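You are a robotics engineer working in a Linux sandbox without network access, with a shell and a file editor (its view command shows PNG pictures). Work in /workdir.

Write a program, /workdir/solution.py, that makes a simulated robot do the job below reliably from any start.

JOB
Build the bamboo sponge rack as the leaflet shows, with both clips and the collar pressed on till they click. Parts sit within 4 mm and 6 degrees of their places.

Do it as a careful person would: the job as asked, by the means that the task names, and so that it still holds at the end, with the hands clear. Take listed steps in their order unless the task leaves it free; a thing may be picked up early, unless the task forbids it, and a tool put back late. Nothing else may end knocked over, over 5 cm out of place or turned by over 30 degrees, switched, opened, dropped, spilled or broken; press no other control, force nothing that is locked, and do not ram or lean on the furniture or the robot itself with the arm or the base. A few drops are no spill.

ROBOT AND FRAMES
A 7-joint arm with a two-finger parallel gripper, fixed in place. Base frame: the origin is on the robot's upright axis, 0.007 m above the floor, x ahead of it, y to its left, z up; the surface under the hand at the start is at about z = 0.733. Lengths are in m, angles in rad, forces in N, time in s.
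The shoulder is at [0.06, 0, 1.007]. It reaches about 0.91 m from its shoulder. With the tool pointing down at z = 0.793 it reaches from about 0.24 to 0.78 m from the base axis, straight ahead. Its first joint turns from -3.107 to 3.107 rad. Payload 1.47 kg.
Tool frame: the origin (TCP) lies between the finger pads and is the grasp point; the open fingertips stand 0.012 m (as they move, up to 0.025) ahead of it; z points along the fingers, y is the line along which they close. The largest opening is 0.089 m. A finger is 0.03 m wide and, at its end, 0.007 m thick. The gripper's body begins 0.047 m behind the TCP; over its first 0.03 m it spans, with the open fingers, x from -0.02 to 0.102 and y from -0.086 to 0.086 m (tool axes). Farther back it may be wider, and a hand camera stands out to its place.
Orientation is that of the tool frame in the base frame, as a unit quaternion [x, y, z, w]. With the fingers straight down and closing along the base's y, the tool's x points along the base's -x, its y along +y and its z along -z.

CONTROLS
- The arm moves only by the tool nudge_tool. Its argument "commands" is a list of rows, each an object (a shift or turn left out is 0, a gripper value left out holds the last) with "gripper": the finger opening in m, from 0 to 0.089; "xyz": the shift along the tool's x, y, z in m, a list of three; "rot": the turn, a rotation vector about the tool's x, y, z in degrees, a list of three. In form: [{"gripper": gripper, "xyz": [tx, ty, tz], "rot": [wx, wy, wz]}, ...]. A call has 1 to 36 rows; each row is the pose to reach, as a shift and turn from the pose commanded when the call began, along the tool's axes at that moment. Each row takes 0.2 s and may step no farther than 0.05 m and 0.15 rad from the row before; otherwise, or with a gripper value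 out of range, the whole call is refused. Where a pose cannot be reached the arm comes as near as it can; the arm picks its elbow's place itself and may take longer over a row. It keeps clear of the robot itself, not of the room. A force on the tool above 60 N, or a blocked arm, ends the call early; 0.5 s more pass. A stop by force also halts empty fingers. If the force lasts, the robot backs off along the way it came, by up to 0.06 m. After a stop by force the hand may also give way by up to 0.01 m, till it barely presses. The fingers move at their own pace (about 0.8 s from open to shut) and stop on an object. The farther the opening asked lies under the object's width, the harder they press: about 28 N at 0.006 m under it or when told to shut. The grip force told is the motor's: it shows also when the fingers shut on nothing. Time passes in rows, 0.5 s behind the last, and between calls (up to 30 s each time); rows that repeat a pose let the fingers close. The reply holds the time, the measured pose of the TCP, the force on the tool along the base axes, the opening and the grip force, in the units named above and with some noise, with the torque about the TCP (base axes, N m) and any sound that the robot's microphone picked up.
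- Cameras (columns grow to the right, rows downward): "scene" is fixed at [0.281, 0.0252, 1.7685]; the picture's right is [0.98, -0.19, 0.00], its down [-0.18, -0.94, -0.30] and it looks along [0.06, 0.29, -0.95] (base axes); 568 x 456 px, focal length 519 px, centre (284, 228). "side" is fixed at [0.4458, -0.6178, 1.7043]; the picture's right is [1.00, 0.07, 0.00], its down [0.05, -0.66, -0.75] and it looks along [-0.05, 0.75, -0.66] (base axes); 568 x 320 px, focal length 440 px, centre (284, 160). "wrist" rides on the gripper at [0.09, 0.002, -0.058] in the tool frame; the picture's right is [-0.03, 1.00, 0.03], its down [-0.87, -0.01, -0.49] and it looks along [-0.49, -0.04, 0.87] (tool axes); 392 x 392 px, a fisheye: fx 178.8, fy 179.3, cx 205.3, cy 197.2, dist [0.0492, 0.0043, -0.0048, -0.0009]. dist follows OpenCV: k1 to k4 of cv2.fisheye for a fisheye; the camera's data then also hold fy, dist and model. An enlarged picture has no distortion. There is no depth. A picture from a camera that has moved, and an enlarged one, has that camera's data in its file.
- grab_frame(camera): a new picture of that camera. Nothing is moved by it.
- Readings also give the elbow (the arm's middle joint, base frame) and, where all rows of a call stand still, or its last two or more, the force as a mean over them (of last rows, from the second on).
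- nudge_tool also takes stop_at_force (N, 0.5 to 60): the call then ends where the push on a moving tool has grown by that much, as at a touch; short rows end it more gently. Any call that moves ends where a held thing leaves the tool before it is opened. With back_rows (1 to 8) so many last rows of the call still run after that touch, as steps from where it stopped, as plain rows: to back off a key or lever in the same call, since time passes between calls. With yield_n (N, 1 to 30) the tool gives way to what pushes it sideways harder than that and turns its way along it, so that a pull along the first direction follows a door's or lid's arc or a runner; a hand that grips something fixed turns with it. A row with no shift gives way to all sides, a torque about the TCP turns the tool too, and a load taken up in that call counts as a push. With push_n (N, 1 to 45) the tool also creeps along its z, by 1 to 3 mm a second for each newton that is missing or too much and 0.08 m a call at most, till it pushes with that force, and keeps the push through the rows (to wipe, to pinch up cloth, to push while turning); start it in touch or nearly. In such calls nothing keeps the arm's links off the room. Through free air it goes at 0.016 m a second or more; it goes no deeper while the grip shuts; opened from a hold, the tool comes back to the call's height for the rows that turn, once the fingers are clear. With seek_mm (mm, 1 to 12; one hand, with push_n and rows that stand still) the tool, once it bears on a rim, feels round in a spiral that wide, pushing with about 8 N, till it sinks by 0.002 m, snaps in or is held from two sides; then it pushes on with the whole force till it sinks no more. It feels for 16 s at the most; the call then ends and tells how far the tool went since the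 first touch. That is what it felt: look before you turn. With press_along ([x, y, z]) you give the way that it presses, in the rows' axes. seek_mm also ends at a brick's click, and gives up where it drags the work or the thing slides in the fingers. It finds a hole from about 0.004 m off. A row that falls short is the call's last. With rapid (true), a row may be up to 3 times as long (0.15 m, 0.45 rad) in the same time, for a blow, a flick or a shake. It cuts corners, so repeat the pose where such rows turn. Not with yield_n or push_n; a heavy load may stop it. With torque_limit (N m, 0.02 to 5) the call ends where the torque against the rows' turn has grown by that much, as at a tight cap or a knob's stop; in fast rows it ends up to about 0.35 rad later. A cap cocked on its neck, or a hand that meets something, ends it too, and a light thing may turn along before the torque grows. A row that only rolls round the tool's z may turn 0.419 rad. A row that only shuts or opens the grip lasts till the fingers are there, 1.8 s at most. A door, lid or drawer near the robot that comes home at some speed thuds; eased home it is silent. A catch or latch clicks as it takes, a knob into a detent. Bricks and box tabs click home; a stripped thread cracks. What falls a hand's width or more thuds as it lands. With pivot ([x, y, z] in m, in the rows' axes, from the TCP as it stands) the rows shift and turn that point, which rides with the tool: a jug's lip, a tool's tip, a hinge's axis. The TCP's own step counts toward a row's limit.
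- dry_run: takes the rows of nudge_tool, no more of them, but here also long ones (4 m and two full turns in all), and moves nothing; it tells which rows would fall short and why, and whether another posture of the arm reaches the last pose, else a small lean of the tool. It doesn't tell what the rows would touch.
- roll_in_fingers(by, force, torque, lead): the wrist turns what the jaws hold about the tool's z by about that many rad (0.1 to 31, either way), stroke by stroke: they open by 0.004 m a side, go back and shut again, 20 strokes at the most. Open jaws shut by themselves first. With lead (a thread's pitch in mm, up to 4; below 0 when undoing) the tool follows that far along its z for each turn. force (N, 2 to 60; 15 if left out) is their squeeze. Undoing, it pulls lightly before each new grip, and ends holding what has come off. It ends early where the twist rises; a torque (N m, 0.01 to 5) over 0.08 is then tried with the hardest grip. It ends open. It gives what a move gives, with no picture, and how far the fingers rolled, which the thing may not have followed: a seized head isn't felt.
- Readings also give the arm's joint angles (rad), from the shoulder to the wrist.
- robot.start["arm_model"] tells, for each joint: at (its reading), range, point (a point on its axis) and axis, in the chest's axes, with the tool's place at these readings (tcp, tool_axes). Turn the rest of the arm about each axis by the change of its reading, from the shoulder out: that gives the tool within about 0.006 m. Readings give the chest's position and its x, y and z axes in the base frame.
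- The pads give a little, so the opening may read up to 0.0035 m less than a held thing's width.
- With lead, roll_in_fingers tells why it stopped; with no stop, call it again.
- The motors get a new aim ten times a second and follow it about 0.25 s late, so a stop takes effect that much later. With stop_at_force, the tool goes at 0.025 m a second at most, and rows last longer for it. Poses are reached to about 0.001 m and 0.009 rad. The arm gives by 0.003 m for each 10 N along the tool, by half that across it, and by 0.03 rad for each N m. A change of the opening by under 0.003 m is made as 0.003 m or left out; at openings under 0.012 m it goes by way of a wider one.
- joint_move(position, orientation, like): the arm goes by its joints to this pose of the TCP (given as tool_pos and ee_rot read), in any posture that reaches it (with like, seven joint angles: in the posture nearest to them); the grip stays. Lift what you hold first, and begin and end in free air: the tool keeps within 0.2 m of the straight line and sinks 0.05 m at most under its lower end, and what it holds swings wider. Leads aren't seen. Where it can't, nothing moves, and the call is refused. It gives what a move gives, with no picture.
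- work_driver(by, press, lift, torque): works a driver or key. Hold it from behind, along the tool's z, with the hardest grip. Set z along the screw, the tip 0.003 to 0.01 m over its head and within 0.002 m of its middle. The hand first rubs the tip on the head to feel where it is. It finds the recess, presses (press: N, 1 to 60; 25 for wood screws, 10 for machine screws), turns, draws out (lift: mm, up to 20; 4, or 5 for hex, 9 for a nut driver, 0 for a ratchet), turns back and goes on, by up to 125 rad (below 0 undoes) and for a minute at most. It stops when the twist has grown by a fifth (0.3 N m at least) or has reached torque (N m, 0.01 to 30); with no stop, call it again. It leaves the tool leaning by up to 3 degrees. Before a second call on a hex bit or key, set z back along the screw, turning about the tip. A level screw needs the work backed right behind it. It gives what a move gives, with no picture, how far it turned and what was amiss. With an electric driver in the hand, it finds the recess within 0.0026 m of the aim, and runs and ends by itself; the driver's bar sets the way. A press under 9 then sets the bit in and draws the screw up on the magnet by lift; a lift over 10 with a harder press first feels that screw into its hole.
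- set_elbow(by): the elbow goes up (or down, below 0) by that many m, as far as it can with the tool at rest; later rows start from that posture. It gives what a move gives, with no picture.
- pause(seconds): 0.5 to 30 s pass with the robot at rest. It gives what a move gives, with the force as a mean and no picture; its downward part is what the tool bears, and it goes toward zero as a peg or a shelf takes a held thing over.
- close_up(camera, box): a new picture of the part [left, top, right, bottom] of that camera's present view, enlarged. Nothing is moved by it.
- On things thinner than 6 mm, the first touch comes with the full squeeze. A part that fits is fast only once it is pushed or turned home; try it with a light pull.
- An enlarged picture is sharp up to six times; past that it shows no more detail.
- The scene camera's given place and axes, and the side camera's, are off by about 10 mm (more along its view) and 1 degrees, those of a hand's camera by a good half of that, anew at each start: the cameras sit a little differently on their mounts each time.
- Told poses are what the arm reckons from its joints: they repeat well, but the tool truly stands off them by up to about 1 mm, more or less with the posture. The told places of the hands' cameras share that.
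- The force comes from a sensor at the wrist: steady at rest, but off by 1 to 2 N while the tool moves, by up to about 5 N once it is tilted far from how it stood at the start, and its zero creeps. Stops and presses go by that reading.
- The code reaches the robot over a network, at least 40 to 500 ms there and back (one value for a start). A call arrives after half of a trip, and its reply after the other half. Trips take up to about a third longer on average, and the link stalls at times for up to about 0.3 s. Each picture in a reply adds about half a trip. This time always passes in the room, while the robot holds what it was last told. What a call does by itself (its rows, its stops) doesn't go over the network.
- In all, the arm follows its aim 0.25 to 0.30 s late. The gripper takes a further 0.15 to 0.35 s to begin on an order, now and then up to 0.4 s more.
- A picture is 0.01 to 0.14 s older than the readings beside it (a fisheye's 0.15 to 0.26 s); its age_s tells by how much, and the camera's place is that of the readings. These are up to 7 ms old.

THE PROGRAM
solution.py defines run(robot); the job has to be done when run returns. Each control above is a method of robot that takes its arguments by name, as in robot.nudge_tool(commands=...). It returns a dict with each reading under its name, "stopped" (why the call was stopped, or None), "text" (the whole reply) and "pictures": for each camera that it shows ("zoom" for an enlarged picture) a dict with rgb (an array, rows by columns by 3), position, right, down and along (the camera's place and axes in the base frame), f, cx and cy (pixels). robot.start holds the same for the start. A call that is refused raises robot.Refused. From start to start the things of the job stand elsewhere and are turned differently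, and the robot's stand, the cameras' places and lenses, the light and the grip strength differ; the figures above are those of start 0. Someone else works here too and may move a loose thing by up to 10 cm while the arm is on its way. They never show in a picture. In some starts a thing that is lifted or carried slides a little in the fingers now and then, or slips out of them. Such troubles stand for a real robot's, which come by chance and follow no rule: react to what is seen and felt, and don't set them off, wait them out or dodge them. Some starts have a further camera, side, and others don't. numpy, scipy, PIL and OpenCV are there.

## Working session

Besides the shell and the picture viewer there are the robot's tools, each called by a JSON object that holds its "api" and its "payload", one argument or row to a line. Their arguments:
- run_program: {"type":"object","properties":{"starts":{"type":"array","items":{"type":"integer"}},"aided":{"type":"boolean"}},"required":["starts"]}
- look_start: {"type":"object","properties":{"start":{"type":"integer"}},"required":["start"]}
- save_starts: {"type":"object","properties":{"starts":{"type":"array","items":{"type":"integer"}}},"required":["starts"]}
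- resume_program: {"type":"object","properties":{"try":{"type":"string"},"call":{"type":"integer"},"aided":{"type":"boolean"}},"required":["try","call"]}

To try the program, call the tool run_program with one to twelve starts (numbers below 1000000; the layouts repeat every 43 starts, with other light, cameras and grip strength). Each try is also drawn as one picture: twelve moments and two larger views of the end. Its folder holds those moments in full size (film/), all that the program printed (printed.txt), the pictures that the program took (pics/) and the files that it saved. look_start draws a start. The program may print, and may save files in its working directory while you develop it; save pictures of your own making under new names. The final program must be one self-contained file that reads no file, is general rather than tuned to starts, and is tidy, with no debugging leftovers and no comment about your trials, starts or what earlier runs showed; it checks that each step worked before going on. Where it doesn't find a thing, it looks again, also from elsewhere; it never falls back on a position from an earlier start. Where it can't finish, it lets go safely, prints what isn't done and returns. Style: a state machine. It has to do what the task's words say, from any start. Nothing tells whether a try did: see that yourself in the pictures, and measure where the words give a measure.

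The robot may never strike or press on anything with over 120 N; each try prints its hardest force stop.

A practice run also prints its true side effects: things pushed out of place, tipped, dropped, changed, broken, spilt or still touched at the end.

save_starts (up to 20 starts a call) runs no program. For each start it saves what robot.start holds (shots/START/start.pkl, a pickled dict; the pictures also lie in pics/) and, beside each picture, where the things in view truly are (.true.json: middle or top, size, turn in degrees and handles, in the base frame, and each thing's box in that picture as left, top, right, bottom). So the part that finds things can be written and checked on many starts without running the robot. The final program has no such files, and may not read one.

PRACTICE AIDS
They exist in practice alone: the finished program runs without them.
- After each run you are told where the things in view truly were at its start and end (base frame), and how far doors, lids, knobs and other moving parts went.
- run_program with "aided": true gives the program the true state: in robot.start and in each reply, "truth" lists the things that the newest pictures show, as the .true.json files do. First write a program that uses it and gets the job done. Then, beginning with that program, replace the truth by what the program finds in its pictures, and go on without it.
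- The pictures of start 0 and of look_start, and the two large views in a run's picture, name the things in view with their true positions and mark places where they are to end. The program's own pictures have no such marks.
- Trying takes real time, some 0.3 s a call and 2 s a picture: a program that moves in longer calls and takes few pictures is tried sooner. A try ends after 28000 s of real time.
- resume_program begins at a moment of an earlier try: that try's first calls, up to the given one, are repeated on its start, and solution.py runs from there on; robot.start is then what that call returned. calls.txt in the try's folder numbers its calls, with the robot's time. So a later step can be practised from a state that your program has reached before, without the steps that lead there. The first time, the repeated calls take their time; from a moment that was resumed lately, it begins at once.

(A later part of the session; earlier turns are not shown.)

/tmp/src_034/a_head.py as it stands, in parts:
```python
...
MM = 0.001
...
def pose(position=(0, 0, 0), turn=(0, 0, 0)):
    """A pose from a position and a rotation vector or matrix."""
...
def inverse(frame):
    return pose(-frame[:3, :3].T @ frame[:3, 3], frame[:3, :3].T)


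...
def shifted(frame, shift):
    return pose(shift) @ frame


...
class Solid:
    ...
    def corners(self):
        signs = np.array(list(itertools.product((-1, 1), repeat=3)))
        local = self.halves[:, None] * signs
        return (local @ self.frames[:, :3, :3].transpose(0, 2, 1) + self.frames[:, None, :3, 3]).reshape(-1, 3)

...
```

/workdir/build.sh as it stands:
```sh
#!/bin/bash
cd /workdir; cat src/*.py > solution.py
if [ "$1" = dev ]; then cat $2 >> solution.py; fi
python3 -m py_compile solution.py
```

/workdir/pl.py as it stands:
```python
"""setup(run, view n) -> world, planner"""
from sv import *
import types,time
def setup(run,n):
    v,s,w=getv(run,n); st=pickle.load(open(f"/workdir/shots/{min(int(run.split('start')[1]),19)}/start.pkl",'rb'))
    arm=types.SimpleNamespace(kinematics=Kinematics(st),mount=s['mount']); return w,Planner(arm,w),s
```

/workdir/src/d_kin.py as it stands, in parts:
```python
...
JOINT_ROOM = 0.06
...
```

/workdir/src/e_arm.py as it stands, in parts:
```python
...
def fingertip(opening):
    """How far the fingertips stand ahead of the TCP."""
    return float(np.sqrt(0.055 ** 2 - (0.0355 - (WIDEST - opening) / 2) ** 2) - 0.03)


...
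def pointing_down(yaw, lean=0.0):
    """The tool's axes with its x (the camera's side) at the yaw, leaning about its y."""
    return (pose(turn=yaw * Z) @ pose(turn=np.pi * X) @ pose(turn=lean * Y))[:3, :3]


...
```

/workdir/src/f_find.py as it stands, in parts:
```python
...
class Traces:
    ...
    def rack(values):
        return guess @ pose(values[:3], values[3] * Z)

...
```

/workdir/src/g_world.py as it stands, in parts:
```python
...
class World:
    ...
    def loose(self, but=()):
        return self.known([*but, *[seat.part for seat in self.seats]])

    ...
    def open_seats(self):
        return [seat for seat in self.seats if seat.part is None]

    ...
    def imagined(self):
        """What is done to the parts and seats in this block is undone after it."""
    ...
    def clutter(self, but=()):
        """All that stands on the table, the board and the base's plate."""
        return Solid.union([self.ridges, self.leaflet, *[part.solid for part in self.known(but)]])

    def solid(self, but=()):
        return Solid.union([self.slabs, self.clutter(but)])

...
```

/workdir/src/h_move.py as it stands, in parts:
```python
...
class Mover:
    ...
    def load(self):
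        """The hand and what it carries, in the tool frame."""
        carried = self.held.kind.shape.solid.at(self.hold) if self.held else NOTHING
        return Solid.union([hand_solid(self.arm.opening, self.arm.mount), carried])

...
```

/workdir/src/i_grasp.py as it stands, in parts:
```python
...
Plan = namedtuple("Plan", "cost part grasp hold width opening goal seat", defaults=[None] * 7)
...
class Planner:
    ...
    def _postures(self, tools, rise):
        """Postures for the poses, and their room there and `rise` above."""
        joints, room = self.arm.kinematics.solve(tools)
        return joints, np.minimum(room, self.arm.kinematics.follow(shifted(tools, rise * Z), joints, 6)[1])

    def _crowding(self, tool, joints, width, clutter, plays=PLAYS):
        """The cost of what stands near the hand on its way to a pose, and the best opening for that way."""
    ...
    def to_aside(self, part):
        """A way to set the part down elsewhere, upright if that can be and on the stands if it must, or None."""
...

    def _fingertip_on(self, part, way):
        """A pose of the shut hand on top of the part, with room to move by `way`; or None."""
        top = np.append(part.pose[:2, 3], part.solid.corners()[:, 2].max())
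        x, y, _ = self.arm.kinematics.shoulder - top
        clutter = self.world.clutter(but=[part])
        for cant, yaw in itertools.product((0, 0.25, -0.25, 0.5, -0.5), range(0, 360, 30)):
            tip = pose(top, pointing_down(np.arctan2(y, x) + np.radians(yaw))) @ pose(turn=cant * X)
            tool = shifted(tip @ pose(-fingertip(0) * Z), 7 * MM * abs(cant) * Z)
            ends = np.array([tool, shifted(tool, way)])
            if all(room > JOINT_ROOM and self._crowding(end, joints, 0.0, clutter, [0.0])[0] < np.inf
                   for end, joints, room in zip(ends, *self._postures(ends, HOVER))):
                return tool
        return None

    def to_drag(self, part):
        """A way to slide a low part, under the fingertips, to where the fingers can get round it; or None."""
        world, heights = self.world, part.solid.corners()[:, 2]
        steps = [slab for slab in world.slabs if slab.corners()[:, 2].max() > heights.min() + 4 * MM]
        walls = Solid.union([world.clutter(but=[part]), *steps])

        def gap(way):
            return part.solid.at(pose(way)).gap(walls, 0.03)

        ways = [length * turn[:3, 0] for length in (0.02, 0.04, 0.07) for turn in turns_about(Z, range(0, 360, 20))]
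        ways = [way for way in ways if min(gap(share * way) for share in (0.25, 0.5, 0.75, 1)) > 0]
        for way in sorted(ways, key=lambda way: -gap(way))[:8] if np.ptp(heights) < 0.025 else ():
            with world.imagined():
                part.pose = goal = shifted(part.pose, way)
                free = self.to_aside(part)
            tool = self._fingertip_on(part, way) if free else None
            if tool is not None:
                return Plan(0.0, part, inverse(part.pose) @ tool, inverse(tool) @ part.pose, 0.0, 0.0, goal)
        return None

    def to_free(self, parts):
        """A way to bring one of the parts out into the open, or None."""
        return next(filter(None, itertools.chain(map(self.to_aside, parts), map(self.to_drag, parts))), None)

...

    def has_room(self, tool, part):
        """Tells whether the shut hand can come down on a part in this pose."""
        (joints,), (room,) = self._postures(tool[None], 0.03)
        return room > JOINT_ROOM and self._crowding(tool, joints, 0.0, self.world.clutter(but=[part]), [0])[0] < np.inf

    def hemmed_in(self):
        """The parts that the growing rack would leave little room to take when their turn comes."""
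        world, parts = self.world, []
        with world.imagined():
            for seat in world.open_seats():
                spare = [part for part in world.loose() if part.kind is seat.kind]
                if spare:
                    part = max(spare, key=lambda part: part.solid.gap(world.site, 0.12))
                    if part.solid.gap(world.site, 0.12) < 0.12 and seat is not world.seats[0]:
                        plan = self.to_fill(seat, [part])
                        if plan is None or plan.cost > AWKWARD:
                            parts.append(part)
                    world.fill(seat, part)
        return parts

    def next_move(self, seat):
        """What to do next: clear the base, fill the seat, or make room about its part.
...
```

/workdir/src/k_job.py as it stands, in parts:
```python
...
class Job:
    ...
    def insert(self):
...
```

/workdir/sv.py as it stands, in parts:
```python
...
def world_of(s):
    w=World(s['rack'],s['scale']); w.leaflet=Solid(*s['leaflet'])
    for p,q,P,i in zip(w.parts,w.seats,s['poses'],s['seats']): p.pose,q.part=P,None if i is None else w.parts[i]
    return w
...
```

```bash
cd /workdir && cat > /tmp/e1.py <<'EOF'
import re
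s=open('src/i_grasp.py').read()
a=s.index('    def _fingertip_on(self'); b=s.index('    def to_drag(self')
s=s[:a]+'''    def has_room(self, tool, part):
        """Tells whether the shut hand can come down on a part in this pose."""
        (joints,), (room,) = self._postures(tool[None], 0.03)
        return room > JOINT_ROOM and self._crowding(tool, joints, 0.0, self.world.clutter(but=[part]), [0])[0] < np.inf

    def _touches(self, part):
        """The poses in which the shut hand can lie on top of the part, the upright ones first."""
        top = np.append(part.pose[:2, 3], part.solid.corners()[:, 2].max())
        x, y, _ = self.arm.kinematics.shoulder - top
        for cant, yaw in itertools.product((0, 0.25, -0.25, 0.5, -0.5), range(0, 360, 30)):
            tip = pose(top, pointing_down(np.arctan2(y, x) + np.radians(yaw))) @ pose(turn=cant * X)
            tool = shifted(tip @ pose(-fingertip(0) * Z), 7 * MM * abs(cant) * Z)
            if self.has_room(tool, part):
                yield tool

'''+s[b:]
a=s.rindex('    def has_room(self'); b=s.index('    def hemmed_in(self')
s=s[:a]+s[b:]
old=s[s.index('        for way in sorted(ways, key'):s.index('    def to_free(self')]
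s=s.replace(old,'''        touches = list(self._touches(part)) if np.ptp(heights) < 0.025 else []
        for way in sorted(ways, key=gap, reverse=True):
            tool = next((tool for tool in touches if self.has_room(shifted(tool, way), part)), None)
            with world.imagined():
                part.pose = goal = shifted(part.pose, way)
                free = tool is not None and self.to_aside(part)
            if free:
                return Plan(0.0, part, inverse(part.pose) @ tool, inverse(tool) @ part.pose, 0.0, 0.0, goal)
        return None

''')
open('src/i_grasp.py','w').write(s)
EOF
python3 /tmp/e1.py; cat > /tmp/t12.py <<'EOF'
import sys; sys.path.insert(0,'/workdir')
from pl import *
np.set_printoptions(precision=2,suppress=True,linewidth=170)
w,P,s=setup('037_start103',93); s=pickle.load(open(sorted(glob.glob('runs/037_start103/state*'))[-1],'rb'))[1]; w=P.world=world_of(s)
part=[p for p in w.loose() if 'clip' in p.kind.name][0]
t=time.time(); pl=P.to_drag(part); print(time.time()-t)
if pl: print((inverse(w.rack)@pl.goal)[:3,3]*1e3, inverse(w.rack)@part.pose@pl.grasp)
p0=part.pose
seat=w.open_seats()[0]
for y in (95,105,115,135):
  for yaw in (110,20,60):
    row=[]
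    for x in (-160,-130,-100,-40,10,42,75):
        part.pose=w.rack@pose(np.array([x,y+(12 if yaw!=110 else 0),7.5])*MM,np.radians(yaw)*Z); pl=P.next_move(seat); row.append('-' if not pl else 'S' if pl.seat else 'A' if pl.width else 'D')
    print(y,yaw,row,round(time.time()-t),flush=True)
EOF
timeout 550 python3 /tmp/t12.py
```

```text
1.0738861560821533
[ 46.54 128.84   7.48] [[-0.84 -0.53  0.13  0.01]
 [-0.54  0.81 -0.21  0.12]
 [ 0.   -0.25 -0.97  0.04]
 [ 0.    0.    0.    1.  ]]
95 110 ['S', '-', '-', '-', '-', '-', 'D'] 9
95 20 ['S', '-', '-', '-', '-', '-', 'D'] 33
95 60 ['D', '-', '-', 'D', 'D', '-', 'D'] 56
105 110 ['S', '-', '-', 'D', 'D', 'D', 'D'] 76
105 20 ['S', '-', 'D', 'D', 'D', 'D', 'S'] 92
105 60 ['D', '-', 'S', 'D', 'D', 'D', 'S'] 109
115 110 ['S', '-', 'D', 'D', 'D', 'S', 'S'] 123
115 20 ['S', 'D', 'D', 'D', 'D', 'S', 'S'] 137
115 60 ['D', 'D', 'D', 'S', 'S', 'S', 'S'] 152
135 110 ['S', 'S', 'S', 'S', 'S', 'S', 'S'] 153
135 20 ['S', 'S', 'S', 'S', 'D', 'S', 'S'] 157
135 60 ['S', 'S', 'S', 'S', 'S', 'S', 'S'] 157
```

```bash
cd /workdir && ./build.sh dev dev_log.py && awk 'length>120' src/*.py; ls resume* STOP 2>/dev/null; cat DROPS MAXTROUBLE; cat dev_log.py; cat nu.sh chk.py
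```

```text
resume.pkl
resume_4.pkl
resume_7.pkl
resume_8.pkl
{}
8


# ---- dev hooks
import time, pickle, os
np.set_printoptions(precision=1, suppress=True, linewidth=170)
LOG = open('log.txt', 'w'); T0 = time.time(); J = [None]; N = [0]
def log(*a): print(*a, file=LOG, flush=True)
def rel(a, b):
    R = J[0].world.rack[:3, :3].T
    return f"{R @ (b[:3,3]-a[:3,3])*1e3}{np.degrees(R @ turn_of(b @ inverse(a)))}"
def pack(o):
    if isinstance(o, View): return dict(rgb=o.rgb, f=o.focal, cx=o.centre[0]+.5, cy=o.centre[1]+.5, camera=o.camera, blind=(o.blind.frames, o.blind.halves), tool=o.tool)
    if isinstance(o, (list, tuple)): return [pack(x) for x in o]
    if isinstance(o, dict): return {k: pack(x) for k, x in o.items()}
    return o
def snapshot():
    j = J[0]; w = j.world; ix = lambda L, x: L.index(x) if x in L else None
    return dict(rack=w.rack, scale=w.scale, poses=[p.pose for p in w.parts], seats=[ix(w.parts, s.part) for s in w.seats], leaflet=(w.leaflet.frames, w.leaflet.halves),
                errors=j.arm.errors, clicks=j.arm.clicks, origin=j.origin, held=ix(w.parts, j.mover.held), hold=j.mover.hold, opening=j.arm.opening, aim=j.arm.aim, joints=j.arm.joints, mount=j.arm.mount,
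                plan=j.plan and tuple(j.plan._replace(part=ix(w.parts, j.plan.part), seat=ix(w.seats, j.plan.seat))))
def hook(cls, name, after=None, before=None):
    old = getattr(cls, name)
    def new(self, *a, **k):
        b = before(self, *a, **k) if before else None
        r = old(self, *a, **k)
        if after: after(self, r, b, *a, **k)
        return r
    setattr(cls, name, new)
def b_step(self, state):
    J[0] = self; log(f"== {state.name} real {time.time()-T0:.0f} sim {self.arm.reading['time_s']:.1f}")
    pickle.dump((state.name, snapshot()), open(f"state_{self.arm.reading['time_s']:07.1f}_{state.name}.pkl", 'wb')) if state.name in ('CHOOSE','SURVEY','INSERT','INSPECT') else None
def a_step(self, r, b, state):
    w = self.world
    if r is State.RECOVER: log('   TROUBLE')
    if state is State.SURVEY: log('   ' + '; '.join(f"{p.kind.name[-6:]} " + ('LOST' if p.pose is None else f"{(inverse(w.rack)@p.pose)[:3,3]*1e3}T{np.degrees(np.arccos(np.clip(p.pose[2,2],-1,1))):.0f}") for p in w.parts if p not in [s.part for s in w.seats]))
    if r is State.APPROACH:
        p = self.plan; log(f"   PLAN {p.part.kind.name} seat {w.seats.index(p.seat) if p.seat else None} cost {p.cost:.1f} from {(inverse(w.rack)@p.part.pose)[:3,3]*1e3} to {(inverse(w.rack)@p.goal)[:3,3]*1e3} w {p.width*1e3:.0f} open {p.opening*1e3:.0f} lean {np.degrees([lean_of(T@inverse(p.hold)) for T in (p.part.pose,p.goal)])} tcp {inverse(p.hold)[:3,3]*1e3}")
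hook(Job, 'step', a_step, b_step)
def a_look(self, r, b, name, *a, **k):
    if r and J[0]:
        N[0] += 1; pickle.dump((pack(r), snapshot()), open(f'v{N[0]:03d}.pkl', 'wb')); log(f'   view {N[0]} {name} {r[0].rgb.shape[:2]}')
hook(Arm, 'look', a_look)
def a_note(self, r, b, reply, steady):
    extra = [l for l in reply['text'].split('\n') if l.strip() and not l.startswith(('time_s','tool_pos','ee_rot','ft_','mean force','grip_w','finger_f','joint ang','elbow','chest','joints allow','stopped in row'))] + [(k, reply[k]) for k in reply if 'sound' in k]
    log(f"      t {reply['time_s']:.1f} at {(inverse(J[0].world.rack)@self.tool)[:3,3]*1e3} F {np.array(reply['ft_force'])} w {reply['grip_width']*1e3:.1f} {'STOP '+reply['stopped'].replace('the force on the tool changed by as much as was asked','touch').split(';')[0] if reply['stopped'] else ''} {str(extra or '')[:150]}")
hook(Arm, '_note', a_note)
hook(World, 'recheck', lambda s, r, b, part, views: log(f"   recheck {part.kind.name} sure {LAST[-1].sure:.2f} n {LAST[-1].count} moved {'GONE' if part.pose is None else rel(b, part.kind.nearest(part.pose,b))}"), lambda s, part, views: part.pose)
hook(World, 'locate', lambda s, r, b, seat, views, p: log(f"   locate sure {r.sure:.2f} n {r.count} off {rel(s.rack@seat.place, r.pose)}" + (f" part-seat {rel(seat.kind.nearest(r.pose,p.pose), p.pose)}" if p.pose is not None else '')))
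hook(World, '_follow_up', lambda s, r, b, part, *a: log(f"   follow {part.kind.name} sure {r.sure:.2f} n {r.count} at {(inverse(s.rack)@r.pose)[:3,3]*1e3} up {r.pose[2,:3]} real {time.time()-T0:.0f}"))
hook(World, 'compare', lambda s, r, b, part, goal, views, *a: log(f"   verify {part.kind.name} sure {LAST[-2].sure:.2f}/{LAST[-1].sure:.2f} n {r[0].count} offset {r[1]*1e3:.1f} off {rel(goal, part.kind.nearest(r[0].pose,goal))}"))
SUP = []
_fe = fit_edges
def fit_edges(*a, **k):
    r = _fe(*a, **k); SUP.append(round(r.support, 2)); return r
hook(World, 'board_motion', lambda s, r, b, view: log(f"   board {SUP} {'' if r is None else 'MOVED ' + rel(s.rack, r @ s.rack)}"), lambda s, view: SUP.clear())
LAST = []
hook(World, 'refit', lambda s, r, b, *a, **k: LAST.append(r))
hook(Job, 'see_hold', lambda s, r, b, views: log(f"   hold sure {[round(f.sure,2) for f in LAST]} n {LAST[-1].count} change {(s.mover.hold@inverse(b))[:3,3]*1e3}{np.degrees(turn_of(s.mover.hold@inverse(b)))}"), lambda s, views: (LAST.clear(), s.mover.hold)[1])
hook(Job, 'sits', lambda s, r, b, *a, **k: log(f"   sits {r}"))
hook(World, 'clip_drift', lambda s, r, b, seat, views: log(f'   drift {seat.kind.name} {r*1e3:.1f}'))
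hook(World, 'rail_drift', lambda s, r, b, views: log('   drift cloth rail', r and round(r*1e3,1)))
hook(World, 'cap_gap', lambda s, r, b, side, *a: log('   capgap', side, round(r*1e3,1)))
START = int(os.getcwd().split('start')[-1].split('_')[0])
DROPS = eval(open('/workdir/DROPS').read()).get(int(os.getcwd().split('start')[-1].split('_')[0]), []) if os.path.exists('/workdir/DROPS') else []
RNG = np.random.default_rng()
def b_carry(j):
    if j.plan.seat and j.world.seats.index(j.plan.seat) in DROPS:
        DROPS.remove(j.world.seats.index(j.plan.seat)); arm = j.arm
        goal = shifted(j.plan.goal, (j.plan.part.kind.entry + 0.025) * Z) @ inverse(j.mover.hold)
        a, b = j.mover._route(goal, arm.kinematics.solve(goal[None])[0][0], j.mover.load()); arm.swing(*a)
        q = a[1] + RNG.uniform(.0, .7) * (b[1] - a[1]); arm.swing(arm.kinematics.forward(q[None])[0][0], q)
        q = q + .1 * (b[1] - a[1]); step = inverse(arm.aim) @ arm.kinematics.forward(q[None])[0][0]; step[:3, 3] -= step[:3, 3] @ arm.aim[2, :3] * arm.aim[2, :3]
        step = pose(unit(step[:3, 3]) * .025, unit(turn_of(step)) * min(.14, np.linalg.norm(turn_of(step))))
        arm._note(arm.robot.nudge_tool(commands=[{'xyz': (k * step[:3, 3]).tolist(), 'rot': np.degrees(k * turn_of(step)).tolist(), 'gripper': j.plan.width + .02} for k in (0, 1, 2, 3)]), True); arm._lose_aim(); arm.grip(max(0, j.plan.width - .01)); log('   DROPPED'); raise Trouble('practice drop')
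hook(Job, 'carry', None, b_carry)
hook(Job, 'step', lambda s, r, b, state: setattr(s, 'troubles', s.troubles - (len(DROPS) < b)), lambda s, state: len(DROPS))
_run = run
def run(robot):
    if robot.start['time_s'] > 1:
        name, s = pickle.load(open(f'/workdir/resume_{START}.pkl', 'rb')); j = J[0] = Job(robot); w = World(s['rack'], s['scale']); j.adopt(w)
        j.arm.errors, j.arm.aim, j.arm.mount, j.oriented = s['errors'], s['aim'], s['mount'], True; w.leaflet = Solid(*s['leaflet']); j.adopt(w)
        get = lambda L, i: None if i is None else L[i]
        for p, q, P, i in zip(w.parts, w.seats, s['poses'], s['seats']): p.pose, q.part = P, get(w.parts, i)
        j.arm.clicks = s.get('clicks', sum(s.get('clicked', [])))
        j.origin = s.get('origin')
        j.mover.held, j.mover.hold = get(w.parts, s['held']), s['hold']
        if s['plan']: p = Plan(*s['plan']); j.plan = p._replace(part=get(w.parts, p.part), seat=get(w.seats, p.seat))
        state = State[name]
    else:
        j = J[0] = Job(robot); state = State.ORIENT
    while state is not State.DONE and not os.path.exists('/workdir/STOP') and j.troubles < int(open('/workdir/MAXTROUBLE').read()):
        state = j.step(state)
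    print('real', round(time.time()-T0), 'troubles', j.troubles, 'open', len(j.world.open_seats()))
_ai = Arm.__init__
def ai(self, robot):
    cu = robot.close_up
    def close_up(**k):
        r = cu(**k)
        if 'heard' in r['text']: log('   CLOSEUP', re.findall('heard.*', r['text']))
        return r
    try: robot.close_up = close_up
    except Exception as e: log('nohook', e)
    _ai(self, robot)
Arm.__init__ = ai
#!/bin/bash
# nu.sh RUN : true-up / nudge / press history
for f in runs/$1*/log.txt; do echo -n "${f:5:13}: "; awk '/^== /{s=$2; if(s=="TRUE_UP")printf " T%d(",$6; if(s=="NUDGE")printf " N"; if(s=="MAKE_ROOM")printf " ROOM"; if(s=="RUSH")printf " RUSH"; if(s=="PRESS")printf " P"; if(s=="REFASTEN")printf " REF"; if(s=="INSPECT")printf " INSP"; if(s=="FINISH")printf " FIN"} s=="TRUE_UP"&&/drift rail clip/{printf "%s ",$NF} s=="TRUE_UP"&&/drift cloth/{printf "r%s)",$NF} /capgap/{printf "g%s",$NF} /heard: snap/{printf "+snap"} /heard: pop/{printf "+POP"} /CLOSEUP/{printf "+CU"} END{print ""}' $f; done
"""chk.py RUN: troubles, clicks and open seats per try"""
import glob,re,sys
for d in sorted(glob.glob(f'runs/{sys.argv[1]}*')):
    T=open(d+'/log.txt').read(); print(d[5:],'snaps',T.count('heard: snap'),'pops',T.count('heard: pop'),'left',T.count("STOP the held"),'troubles',T.count('TROUBLE'),'FIN' if '== FINISH' in T else '')
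```

{"api": "run_program", "payload": {
  "starts": [96,103,86,61,50,130,133,139,146,141]
}}

```text
start 96: the program ran to its end; ended at 844 s after 619 calls; force stops 0; side effects: none; picture: runs/038_start96/film.png
truly, at the start (base frame, m): end panel middle [0.671, 0.27, 0.81], turned 144.0 degrees; end panel middle [0.71, 0.242, 0.81], turned 144.0 degrees; slat middle [0.337, 0.451, 0.753], turned -126.0 degrees; slat middle [0.304, 0.474, 0.753], turned -126.0 degrees; slat middle [0.271, 0.498, 0.753], turned -126.0 degrees; slat middle [0.238, 0.522, 0.753], turned -126.0 degrees; cloth rail middle [0.252, 0.645, 0.749], turned -128.0 degrees; brush holder middle [0.779, 0.132, 0.788], turned -122.0 degrees; scourer holder middle [0.634, 0.105, 0.762], turned -179.0 degrees; rail clip middle [0.609, 0.404, 0.75], turned 180.0 degrees; rail clip middle [0.375, 0.256, 0.75], turned 96.0 degrees; brush collar middle [0.712, 0.033, 0.751], turned 10.0 degrees; rack base middle [0.484, 0.333, 0.758], turned -36.0 degrees; rack parts board middle [0.49, 0.341, 0.744], turned -36.0 degrees
truly, at the end (base frame, m): end panel middle [0.384, 0.406, 0.823], turned -36.0 degrees; end panel middle [0.518, 0.309, 0.823], turned -36.0 degrees; slat middle [0.462, 0.372, 0.799], turned 144.0 degrees; slat middle [0.446, 0.35, 0.799], turned 144.0 degrees; slat middle [0.43, 0.327, 0.799], turned 144.0 degrees; slat middle [0.414, 0.306, 0.799], turned 144.0 degrees; cloth rail middle [0.484, 0.404, 0.876], turned 144.0 degrees; brush holder middle [0.597, 0.304, 0.801], turned -86.0 degrees; scourer holder middle [0.548, 0.236, 0.776], turned -163.0 degrees; rail clip middle [0.418, 0.452, 0.892], turned 145.0 degrees; rail clip middle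 [0.551, 0.356, 0.892], turned 144.0 degrees; brush collar middle [0.597, 0.304, 0.848], turned 63.0 degrees
real 1189 troubles 0 open 0

start 103: the program ran to its end; ended at 792 s after 593 calls; force stops 0; side effects: none; picture: runs/038_start103/film.png
truly, at the start (base frame, m): end panel middle [0.568, 0.332, 0.812], turned 137.0 degrees; end panel middle [0.594, 0.315, 0.812], turned 139.0 degrees; slat middle [0.244, 0.558, 0.756], turned -131.0 degrees; slat middle [0.214, 0.585, 0.756], turned -131.0 degrees; slat middle [0.183, 0.612, 0.756], turned -131.0 degrees; slat middle [0.153, 0.638, 0.756], turned -131.0 degrees; cloth rail middle [0.035, 0.666, 0.742], turned -146.0 degrees; brush holder middle [0.719, 0.287, 0.791], turned -178.0 degrees; scourer holder middle [0.595, 0.234, 0.765], turned 47.0 degrees; rail clip middle [0.513, 0.478, 0.753], turned 67.0 degrees; rail clip middle [0.45, 0.202, 0.753], turned -148.0 degrees; brush collar middle [0.529, 0.14, 0.754], turned 18.0 degrees; rack base middle [0.379, 0.428, 0.76], turned -41.0 degrees; rack parts board middle [0.385, 0.435, 0.747], turned -41.0 degrees
truly, at the end (base frame, m): end panel middle [0.286, 0.509, 0.826], turned -41.0 degrees; end panel middle [0.41, 0.401, 0.826], turned -41.0 degrees; slat middle [0.36, 0.469, 0.802], turned 139.0 degrees; slat middle [0.342, 0.449, 0.802], turned 139.0 degrees; slat middle [0.324, 0.428, 0.802], turned 139.0 degrees; slat middle [0.306, 0.408, 0.802], turned 139.0 degrees; cloth rail middle [0.385, 0.498, 0.879], turned 139.0 degrees; brush holder middle [0.488, 0.388, 0.804], turned 173.0 degrees; scourer holder middle [0.432, 0.326, 0.779], turned 72.0 degrees; rail clip middle [0.447, 0.443, 0.894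], turned 139.0 degrees; rail clip middle [0.324, 0.552, 0.894], turned -41.0 degrees; brush collar middle [0.488, 0.388, 0.851], turned 68.0 degrees
real 1114 troubles 0 open 0

start 86: the program ran to its end; ended at 967 s after 674 calls; force stops 0; side effects: none; picture: runs/038_start86/film.png
truly, at the start (base frame, m): end panel middle [0.562, 0.23, 0.813], turned 129.0 degrees; end panel middle [0.592, 0.192, 0.813], turned 129.0 degrees; slat middle [0.283, 0.493, 0.756], turned -141.0 degrees; slat middle [0.257, 0.525, 0.756], turned -141.0 degrees; slat middle [0.3, 0.585, 0.756], turned -141.0 degrees; slat middle [0.124, 0.661, 0.751], turned 80.0 degrees; cloth rail middle [0.192, 0.602, 0.754], turned -143.0 degrees; brush holder middle [0.674, 0.167, 0.791], turned -115.0 degrees; scourer holder middle [0.594, 0.096, 0.765], turned 170.0 degrees; rail clip middle [0.371, 0.164, 0.753], turned 152.0 degrees; rail clip middle [0.329, 0.22, 0.753], turned -106.0 degrees; brush collar middle [0.465, 0.077, 0.754], turned -65.0 degrees; rack base middle [0.396, 0.34, 0.76], turned -51.0 degrees; rack parts board middle [0.403, 0.346, 0.747], turned -51.0 degrees
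truly, at the end (base frame, m): end panel middle [0.317, 0.437, 0.827], turned -51.0 degrees; end panel middle [0.422, 0.309, 0.827], turned -51.0 degrees; slat middle [0.384, 0.384, 0.802], turned 129.0 degrees; slat middle [0.32, 0.332, 0.802], turned 129.0 degrees; slat middle [0.341, 0.349, 0.802], turned 129.0 degrees; slat middle [0.363, 0.366, 0.802], turned 129.0 degrees; cloth rail middle [0.414, 0.409, 0.88], turned 129.0 degrees; brush holder middle [0.498, 0.282, 0.805], turned -88.0 degrees; scourer holder middle [0.433, 0.229, 0.779], turned -156.0 degrees; rail clip middle [0.467, 0.345, 0.896], turned 129.0 degrees; rail clip middle [0.361, 0.473, 0.896], turned -50.0 degrees; brush collar middle [0.498, 0.282, 0.852], turned -41.0 degrees
real 1301 troubles 0 open 0

start 61: the program ran to its end; ended at 922 s after 664 calls; force stops 0; side effects: none; picture: runs/038_start61/film.png
truly, at the start (base frame, m): end panel middle [0.679, 0.357, 0.822], turned 151.0 degrees; end panel middle [0.722, 0.333, 0.822], turned 151.0 degrees; slat middle [0.339, 0.496, 0.764], turned -117.0 degrees; slat middle [0.284, 0.521, 0.764], turned -119.0 degrees; slat middle [0.248, 0.541, 0.764], turned -119.0 degrees; slat middle [0.211, 0.561, 0.764], turned -119.0 degrees; cloth rail middle [0.227, 0.692, 0.759], turned 157.0 degrees; brush holder middle [0.83, 0.341, 0.8], turned -11.0 degrees; scourer holder middle [0.749, 0.275, 0.774], turned -106.0 degrees; rail clip middle [0.389, 0.312, 0.761], turned 109.0 degrees; rail clip middle [0.613, 0.099, 0.749], turned 62.0 degrees; brush collar middle [0.727, 0.182, 0.762], turned -30.0 degrees; rack base middle [0.482, 0.398, 0.769], turned -29.0 degrees; rack parts board middle [0.487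, 0.407, 0.755], turned -29.0 degrees
truly, at the end (base frame, m): end panel middle [0.373, 0.46, 0.836], turned -29.0 degrees; end panel middle [0.519, 0.379, 0.836], turned -29.0 degrees; slat middle [0.414, 0.363, 0.811], turned 151.0 degrees; slat middle [0.455, 0.435, 0.811], turned 151.0 degrees; slat middle [0.442, 0.411, 0.811], turned 151.0 degrees; slat middle [0.428, 0.387, 0.811], turned 151.0 degrees; cloth rail middle [0.475, 0.47, 0.89], turned 151.0 degrees; brush holder middle [0.6, 0.382, 0.813], turned 25.0 degrees; scourer holder middle [0.558, 0.308, 0.787], turned -53.0 degrees; rail clip middle [0.547, 0.429, 0.905], turned 151.0 degrees; rail clip middle [0.401, 0.511, 0.905], turned 151.0 degrees; brush collar middle [0.6, 0.382, 0.861], turned -7.0 degrees
real 1298 troubles 0 open 0

start 50: the program ran to its end; ended at 888 s after 687 calls; force stops 0; side effects: none; picture: runs/038_start50/film.png
truly, at the start (base frame, m): end panel middle [0.594, 0.264, 0.809], turned 136.0 degrees; end panel middle [0.628, 0.231, 0.809], turned 136.0 degrees; slat middle [0.295, 0.488, 0.753], turned -134.0 degrees; slat middle [0.267, 0.515, 0.753], turned -134.0 degrees; slat middle [0.238, 0.543, 0.753], turned -134.0 degrees; slat middle [0.21, 0.571, 0.753], turned -134.0 degrees; cloth rail middle [0.142, 0.632, 0.745], turned 25.0 degrees; brush holder middle [0.761, 0.175, 0.787], turned 162.0 degrees; scourer holder middle [0.652, 0.164, 0.762], turned 116.0 degrees; rail clip middle [0.483, 0.143, 0.75], turned 81.0 degrees; rail clip middle [0.572, 0.137, 0.75], turned 153.0 degrees; brush collar middle [0.56, 0.061, 0.751], turned -75.0 degrees; rack base middle [0.422, 0.352, 0.757], turned -44.0 degrees;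 rack parts board middle [0.428, 0.359, 0.744], turned -44.0 degrees
truly, at the end (base frame, m): end panel middle [0.335, 0.437, 0.822], turned -44.0 degrees; end panel middle [0.451, 0.325, 0.822], turned -44.0 degrees; slat middle [0.405, 0.393, 0.798], turned 136.0 degrees; slat middle [0.386, 0.375, 0.798], turned 136.0 degrees; slat middle [0.368, 0.355, 0.798], turned 136.0 degrees; slat middle [0.349, 0.337, 0.798], turned 136.0 degrees; cloth rail middle [0.432, 0.421, 0.874], turned -44.0 degrees; brush holder middle [0.527, 0.308, 0.801], turned 157.0 degrees; scourer holder middle [0.469, 0.25, 0.775], turned 111.0 degrees; rail clip middle [0.374, 0.477, 0.889], turned 136.0 degrees; rail clip middle [0.49, 0.365, 0.889], turned 136.0 degrees; brush collar middle [0.527, 0.308, 0.847], turned -75.0 degrees
real 1171 troubles 0 open 0

start 130: the program ran to its end; ended at 842 s after 612 calls; force stops 0; side effects: none; picture: runs/038_start130/film.png
truly, at the start (base frame, m): end panel middle [0.604, 0.201, 0.813], turned 130.0 degrees; end panel middle [0.635, 0.164, 0.813], turned 130.0 degrees; slat middle [0.325, 0.459, 0.756], turned -140.0 degrees; slat middle [0.49, 0.45, 0.756], turned 132.0 degrees; slat middle [0.273, 0.521, 0.756], turned 18.0 degrees; slat middle [0.151, 0.6, 0.745], turned -155.0 degrees; cloth rail middle [0.221, 0.584, 0.754], turned -140.0 degrees; brush holder middle [0.734, 0.152, 0.791], turned 58.0 degrees; scourer holder middle [0.686, 0.064, 0.766], turned 80.0 degrees; rail clip middle [0.593, 0.317, 0.753], turned -60.0 degrees; rail clip middle [0.547, 0.069, 0.753], turned 169.0 degrees; brush collar middle [0.581, 0.007, 0.754], turned 123.0 degrees; rack base middle [0.439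, 0.308, 0.761], turned -50.0 degrees; rack parts board middle [0.446, 0.314, 0.748], turned -50.0 degrees
truly, at the end (base frame, m): end panel middle [0.36, 0.404, 0.827], turned -50.0 degrees; end panel middle [0.466, 0.277, 0.827], turned -50.0 degrees; slat middle [0.405, 0.335, 0.803], turned 130.0 degrees; slat middle [0.426, 0.352, 0.803], turned 130.0 degrees; slat middle [0.385, 0.318, 0.803], turned -50.0 degrees; slat middle [0.364, 0.3, 0.803], turned 130.0 degrees; cloth rail middle [0.457, 0.377, 0.88], turned 130.0 degrees; brush holder middle [0.54, 0.252, 0.805], turned 43.0 degrees; scourer holder middle [0.477, 0.199, 0.779], turned 97.0 degrees; rail clip middle [0.404, 0.44, 0.895], turned -50.0 degrees; rail clip middle [0.509, 0.314, 0.895], turned 130.0 degrees; brush collar middle [0.54, 0.252, 0.852], turned 149.0 degrees
real 1089 troubles 0 open 0

start 133: the program ran to its end; ended at 1010 s after 679 calls; force stops 0; side effects: none; picture: runs/038_start133/film.png
truly, at the start (base frame, m): end panel middle [0.583, 0.178, 0.81], turned 120.0 degrees; end panel middle [0.607, 0.136, 0.81], turned 120.0 degrees; slat middle [0.435, 0.501, 0.753], turned 31.0 degrees; slat middle [0.35, 0.499, 0.753], turned -148.0 degrees; slat middle [0.315, 0.551, 0.753], turned -150.0 degrees; slat middle [0.279, 0.597, 0.753], turned -152.0 degrees; cloth rail middle [0.213, 0.643, 0.745], turned -126.0 degrees; brush holder middle [0.701, 0.123, 0.788], turned -115.0 degrees; scourer holder middle [0.475, 0.039, 0.763], turned -34.0 degrees; rail clip middle [0.533, 0.06, 0.75], turned 82.0 degrees; rail clip middle [0.612, 0.282, 0.75], turned -147.0 degrees; brush collar middle [0.506, -0.042, 0.751], turned -71.0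 degrees; rack base middle [0.44, 0.313, 0.758], turned -60.0 degrees; rack parts board middle [0.448, 0.317, 0.744], turned -60.0 degrees
truly, at the end (base frame, m): end panel middle [0.379, 0.42, 0.823], turned -60.0 degrees; end panel middle [0.461, 0.278, 0.823], turned -60.0 degrees; slat middle [0.365, 0.318, 0.799], turned -60.0 degrees; slat middle [0.435, 0.358, 0.799], turned 120.0 degrees; slat middle [0.412, 0.345, 0.799], turned 120.0 degrees; slat middle [0.388, 0.331, 0.799], turned 120.0 degrees; cloth rail middle [0.469, 0.377, 0.876], turned 119.0 degrees; brush holder middle [0.53, 0.24, 0.802], turned -69.0 degrees; scourer holder middle [0.458, 0.2, 0.776], turned -30.0 degrees; rail clip middle [0.51, 0.306, 0.892], turned 119.0 degrees; rail clip middle [0.429, 0.448, 0.892], turned -60.0 degrees; brush collar middle [0.53, 0.24, 0.848], turned -50.0 degrees; rack base middle [0.44, 0.313, 0.758], turned -60.0 degrees
real 1289 troubles 0 open 0

start 139: the program ran to its end; ended at 1182 s after 769 calls; force stops 0; side effects: none; picture: runs/038_start139/film.png
truly, at the start (base frame, m): end panel middle [0.671, 0.27, 0.81], turned 144.0 degrees; end panel middle [0.71, 0.242, 0.81], turned 144.0 degrees; slat middle [0.337, 0.451, 0.753], turned -126.0 degrees; slat middle [0.304, 0.474, 0.753], turned -126.0 degrees; slat middle [0.271, 0.498, 0.753], turned -126.0 degrees; slat middle [0.238, 0.522, 0.753], turned -126.0 degrees; cloth rail middle [0.252, 0.645, 0.749], turned -128.0 degrees; brush holder middle [0.779, 0.132, 0.788], turned -122.0 degrees; scourer holder middle [0.634, 0.105, 0.762], turned -179.0 degrees; rail clip middle [0.609, 0.404, 0.75], turned 180.0 degrees; rail clip middle [0.375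, 0.256, 0.75], turned 96.0 degrees; brush collar middle [0.712, 0.033, 0.751], turned 10.0 degrees; rack base middle [0.484, 0.333, 0.758], turned -36.0 degrees; rack parts board middle [0.49, 0.341, 0.744], turned -36.0 degrees
truly, at the end (base frame, m): end panel middle [0.385, 0.406, 0.823], turned -36.0 degrees; end panel middle [0.518, 0.31, 0.823], turned -36.0 degrees; slat middle [0.462, 0.372, 0.799], turned 144.0 degrees; slat middle [0.446, 0.35, 0.799], turned 144.0 degrees; slat middle [0.43, 0.328, 0.799], turned 144.0 degrees; slat middle [0.414, 0.306, 0.799], turned 144.0 degrees; cloth rail middle [0.485, 0.404, 0.876], turned 144.0 degrees; brush holder middle [0.597, 0.304, 0.801], turned -81.0 degrees; scourer holder middle [0.548, 0.237, 0.776], turned -107.0 degrees; rail clip middle [0.418, 0.452, 0.892], turned 145.0 degrees; rail clip middle [0.551, 0.356, 0.892], turned 144.0 degrees; brush collar middle [0.597, 0.304, 0.848], turned 63.0 degrees
Could not bring it over its goal: the arm was held up.
real 1488 troubles 1 open 0

start 146: the program ran to its end; ended at 956 s after 654 calls; force stops 0; side effects: none; picture: runs/038_start146/film.png
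truly, at the start (base frame, m): end panel middle [0.568, 0.332, 0.812], turned 137.0 degrees; end panel middle [0.594, 0.315, 0.812], turned 139.0 degrees; slat middle [0.244, 0.558, 0.756], turned -131.0 degrees; slat middle [0.214, 0.585, 0.756], turned -131.0 degrees; slat middle [0.183, 0.612, 0.756], turned -131.0 degrees; slat middle [0.153, 0.638, 0.756], turned -131.0 degrees; cloth rail middle [0.035, 0.666, 0.742], turned -146.0 degrees; brush holder middle [0.719, 0.287, 0.791], turned -178.0 degrees; scourer holder middle [0.595, 0.234, 0.765], turned 47.0 degrees; rail clip middle [0.513, 0.478, 0.753], turned 67.0 degrees; rail clip middle [0.45, 0.202, 0.753], turned -148.0 degrees; brush collar middle [0.529, 0.14, 0.754], turned 18.0 degrees; rack base middle [0.379, 0.428, 0.76], turned -41.0 degrees
truly, at the end (base frame, m): end panel middle [0.286, 0.509, 0.826], turned -41.0 degrees; end panel middle [0.409, 0.401, 0.826], turned -41.0 degrees; slat middle [0.359, 0.468, 0.802], turned 138.0 degrees; slat middle [0.342, 0.448, 0.802], turned 138.0 degrees; slat middle [0.324, 0.428, 0.802], turned 138.0 degrees; slat middle [0.306, 0.407, 0.802], turned 138.0 degrees; cloth rail middle [0.385, 0.497, 0.879], turned 138.0 degrees; brush holder middle [0.487, 0.388, 0.804], turned -136.0 degrees; scourer holder middle [0.433, 0.325, 0.779], turned 79.0 degrees; rail clip middle [0.446, 0.443, 0.894], turned 139.0 degrees; rail clip middle [0.324, 0.552, 0.894], turned -41.0 degrees; brush collar middle [0.487, 0.388, 0.851], turned 59.0 degrees
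real 1319 troubles 0 open 0

start 141: the program ran to its end; ended at 1081 s after 679 calls; force stops 0; side effects: none; picture: runs/038_start141/film.png
truly, at the start (base frame, m): end panel middle [0.665, -0.121, 0.811], turned 90.0 degrees; end panel middle [0.665, -0.169, 0.811], turned 90.0 degrees; slat middle [0.616, 0.257, 0.753], turned 180.0 degrees; slat middle [0.616, 0.298, 0.753], turned 180.0 degrees; slat middle [0.616, 0.339, 0.753], turned 180.0 degrees; slat middle [0.616, 0.379, 0.753], turned 180.0 degrees; cloth rail middle [0.651, 0.492, 0.746], turned 132.0 degrees; brush holder middle [0.744, -0.032, 0.789], turned 56.0 degrees; scourer holder middle [0.663, -0.241, 0.763], turned -44.0 degrees; rail clip middle [0.473, -0.057, 0.751], turned 3.0 degrees; rail clip middle [0.513, -0.228, 0.751], turned -104.0 degrees; brush collar middle [0.536, -0.297, 0.752], turned 88.0 degrees; rack base middle [0.607, 0.068, 0.758], turned -90.0 degrees
truly, at the end (base frame, m): end panel middle [0.608, 0.193, 0.824], turned -90.0 degrees; end panel middle [0.607, 0.027, 0.824], turned -90.0 degrees; slat middle [0.625, 0.11, 0.8], turned 90.0 degrees; slat middle [0.598, 0.11, 0.8], turned 90.0 degrees; slat middle [0.571, 0.111, 0.8], turned 90.0 degrees; slat middle [0.544, 0.11, 0.8], turned 90.0 degrees; cloth rail middle [0.665, 0.11, 0.877], turned 90.0 degrees; brush holder middle [0.649, -0.04, 0.802], turned 63.0 degrees; scourer holder middle [0.565, -0.04, 0.777], turned -50.0 degrees; rail clip middle [0.665, 0.193, 0.893], turned 90.0 degrees; rail clip middle [0.665, 0.027, 0.893], turned -90.0 degrees; brush collar middle [0.649, -0.04, 0.85], turned 93.0 degrees
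real 1359 troubles 0 open 0
```

```bash
cd /workdir; python3 chk.py 038; ./nu.sh 038; grep -B12 -A3 TROUBLE runs/038_start139/log.txt | cut -c1-220
```

```text
038_start103 snaps 4 pops 1 left 0 troubles 0 FIN
038_start130 snaps 3 pops 0 left 0 troubles 0 FIN
038_start133 snaps 3 pops 0 left 0 troubles 0 FIN
038_start139 snaps 3 pops 0 left 1 troubles 1 FIN
038_start141 snaps 4 pops 1 left 0 troubles 0 FIN
038_start146 snaps 3 pops 0 left 0 troubles 0 FIN
038_start50 snaps 4 pops 1 left 0 troubles 0 FIN
038_start61 snaps 3 pops 0 left 0 troubles 0 FIN
038_start86 snaps 4 pops 1 left 0 troubles 0 FIN
038_start96 snaps 3 pops 0 left 0 troubles 0 FIN
038_start103/: +snap T455(r7.8)6.4 0.0  N+POP+snap T481(r0.3)-0.5 0.0  T533(r0.3)-0.5 0.9 g0.6 ROOM P+snap T584(r0.2)-0.2 1.0  T637(r0.3)-0.4 1.3  T684(r0.3)-0.4 1.1  P+snap T757(r0.3)-0.5 1.1  INSP T780(r0.3)-0.5 1.2  FIN
038_start130/: +snap T526(r0.2)-0.3 0.0  T583(r0.2)-0.5 0.2 g1.4 P+snap T618(r0.3)-0.5 0.5  T669(r0.3)-0.5 0.5  T719(r0.3)-0.4 0.4  P+snap T805(r0.3)-0.5 0.3  INSP T828(r0.2)-0.5 0.3  FIN
038_start133/:  T525(r0.4)-0.7 0.0 g0.0 ROOM P+snap T591(r-4.9)-5.3 0.0  N T623(r0.0)-0.3 0.0  T709(r-0.2)-0.1 0.4  ROOM RUSH+snap T748(r0.0)-0.4 0.8  P T765(r0.1)-0.5 0.9  T824(r0.0)-0.3 0.7  T884(r0.0)-0.3 0.6  P+snap T965(r-0.1)-0.3 0.6  INSP T993(r-0.1)-0.2 0.4  FIN
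038_start139/:  T571(r-0.6)0.6 0.0 g2.4 P+snap T610(r-0.6)0.9 0.0  N T644(r0.9)0.2 0.0  T766(r0.0)-0.7 1.3  ROOM RUSH+snap T806(r-4.2)-0.1 -2.8  N T839(r0.3)-0.1 0.8  P T857(r0.4)0.0 1.0  T981(r0.3)-0.1 0.7  T1042(r0.3)-0.2 0.7  P+snap T1136(r0.4)0.1 0.9  INSP T1165(r0.4)0.2 0.8  FIN
038_start141/:  T563(r0.6)-0.5 0.0 g-0.1 ROOM P+snap+POP T625(r0.9)-0.0 0.0  ROOM RUSH+snap T665(r-0.5)-0.4 0.0  P T685(r-0.5)-0.4 0.0  T749(r-0.6)-0.6 1.7  ROOM RUSH+snap T788(r0.6)-0.2 1.0  P T809(r0.6)-0.2 1.0  T870(r0.5)-0.4 0.8  T929(r0.4)-0.3 0.6  P+snap T1028(r0.5)-0.3 0.8  INSP T1061(r0.6)-0.2 0.7  FIN
038_start146/:  T537(r-0.4)-0.6 0.0 g1.1 P+snap T578(r6.1)4.8 0.0  N T608(r0.0)-0.1 0.0  T666(r0.2)-0.1 0.4  ROOM RUSH+snap T708(r0.7)-0.1 1.0  P T725(r0.6)-0.2 1.0  T780(r0.5)-0.2 0.8  T834(r0.4)-0.1 0.4  P+snap T912(r0.5)-0.1 0.6  INSP T940(r0.4)-0.1 0.6  FIN
038_start50/l:  T468(r1.4)-0.5 0.0 g-0.9 ROOM P+snap+POP T523(r2.0)-0.2 0.0  ROOM RUSH+snap T557(r-0.7)-0.2 0.0  P T572(r-0.7)-0.3 0.0  T627(r-0.5)-0.5 1.2  ROOM RUSH+snap T660(r-0.1)-0.0 0.6  P T675(r-0.1)-0.0 0.4  T728(r-0.1)-0.3 0.6  T778(r-0.1)-0.3 0.8  P+snap T851(r-0.1)-0.3 0.6  INSP T875(r0.0)-0.3 0.7  FIN
038_start61/l:  T542(r0.3)-0.0 0.0 g1.0 P+snap T579(r0.2)-0.1 0.0  T637(r0.1)-0.2 0.8  ROOM RUSH+snap T679(r0.6)-0.0 1.4  P T696(r0.5)-0.1 1.4  T746(r0.4)-0.3 1.0  T798(r0.5)-0.0 0.8  P+snap T882(r0.4)0.0 0.7  INSP T907(r0.4)-0.0 0.7  FIN
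038_start86/l:  T494(r0.3)-0.7 0.0 g0.0 ROOM P+snap T554(r-0.3)-0.6 0.0  T612(r-0.5)-0.5 0.9  ROOM RUSH+snap+POP T648(r-2.7)0.3 -1.2  N T678(r0.3)-0.5 0.8  ROOM RUSH+snap T713(r0.5)-0.2 1.4  P T731(r0.4)-0.3 1.3  T788(r0.2)-0.3 0.9  T844(r0.2)-0.4 0.7  P+snap T925(r0.4)-0.2 1.0  INSP T952(r0.3)-0.2 0.9  FIN
038_start96/l:  T491(r-0.3)0.2 0.0 g1.4 P+snap T531(r-0.3)-0.1 0.0  T581(r-0.1)-0.0 0.5  ROOM RUSH+snap T617(r0.3)-0.2 1.2  P T631(r0.3)-0.2 1.1  T682(r0.1)-0.2 0.6  T728(r0.2)-0.2 0.5  P+snap T809(r0.4)0.0 0.8  INSP T832(r0.3)-0.1 0.7  FIN
   recheck brush holder sure 0.81 n 180 moved [-0.1  0.1  0.3][ 0.2 -0.   0. ]
   view 138 wrist (392, 392)
   recheck scourer holder sure 0.73 n 173 moved [-0.1  0.  -0.5][-0.1  0.3 -0. ]
== GRASP real 1187 sim 880.8
      t 884.6 at [254.9 -97.3  83. ] F [ 0.6  0.2 -0.9] w 63.6  
      t 889.1 at [255.  -97.1  38. ] F [ 0.7  0.3 -0.7] w 63.6  
      t 891.1 at [255.1 -97.   38.2] F [ 0.7  0.1 -0.6] w 48.0  
      t 893.7 at [254.9 -96.9  67.2] F [ 0.5  0.6 -1.5] w 48.0  
== CARRY real 1196 sim 893.7
      t 894.8 at [254.9 -96.8  73.4] F [ 0.5  0.5 -1.4] w 48.0  
      t 896.6 at [108.8 -41.8  89.2] F [ 0.3  0.6 -1.1] w 37.4 STOP the held thing left the tool ['stopped: the held thing left the tool; the commanded pose is now the measured one']
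      t 897.9 at [109.  -41.9  89. ] F [ 0.5  0.6 -1.2] w 37.4  
   TROUBLE
== RECOVER real 1199 sim 897.9
      t 899.9 at [109.  -41.9  89. ] F [ 0.3  0.6 -1.1] w 63.6  
      t 902.5 at [108.8 -41.9 118.8] F [ 0.3  0.5 -1.2] w 63.6  
```

```bash
cd /workdir && ./build.sh && awk 'length>120' solution.py; python3 -m pyflakes solution.py 2>&1 | head; python3 - <<'EOF'
import re,collections,ast
s=open('/workdir/solution.py').read()
c=collections.Counter(re.findall(r'[A-Za-z_]\w*',s))
t=ast.parse(s)
names=set()
for n in ast.walk(t):
    if isinstance(n,(ast.FunctionDef,ast.ClassDef)): names.add(n.name)
    if isinstance(n,ast.Name) and isinstance(n.ctx,ast.Store): names.add(n.id)
    if isinstance(n,ast.Attribute) and isinstance(n.ctx,ast.Store): names.add(n.attr)
    if isinstance(n,ast.arg): names.add(n.arg)
print([n for n in names if c[n]<2 and c[n.upper()]==0])
EOF
grep -n -i -E "open\(|pickle|start [0-9]|trial|debug|todo|earlier run" solution.py; sed -n 1,40p solution.py; wc solution.py; tail -5 solution.py
```

```text
python3.13: No module named pyflakes
['__getitem__']
1142:        trials = poses[:count, None] @ moves.reshape(count, -1, 4, 4)
1143:        scores = score(trials.reshape(-1, 4, 4), width).reshape(count, -1)
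1144:        poses = trials[np.arange(count), scores.argmax(1)][np.argsort(-scores.max(1))]
"""Builds the bamboo sponge rack: end panels, slats, rail, clips, holders, collar.

Parts are found and followed by fitting their edge models to close-ups of the scene and wrist
cameras. Poses are 4x4 matrices in the robot's base frame. The rack's frame lies under the middle
of its base, x toward the two rings, y toward the leaflet.
"""
import contextlib
import copy
import enum
import functools
import itertools
import operator
import re
from collections import namedtuple
from dataclasses import dataclass

import cv2
import numpy as np
from scipy.optimize import least_squares, linprog
from scipy.spatial import KDTree
from scipy.spatial.transform import Rotation

MM = 0.001
X, Y, Z = np.eye(3)


# ------------------------------------------------------------------------------------------ poses

def pose(position=(0, 0, 0), turn=(0, 0, 0)):
    """A pose from a position and a rotation vector or matrix."""
    out = np.eye(4)
    turn = np.array(turn, float)
    out[:3, :3] = turn if turn.ndim == 2 else cv2.Rodrigues(turn)[0]
    out[:3, 3] = position
    return out


def inverse(frame):
    return pose(-frame[:3, :3].T @ frame[:3, 3], frame[:3, :3].T)

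  2586  16268 134849 solution.py
        return State.DONE


def run(robot):
    Job(robot).run()
```

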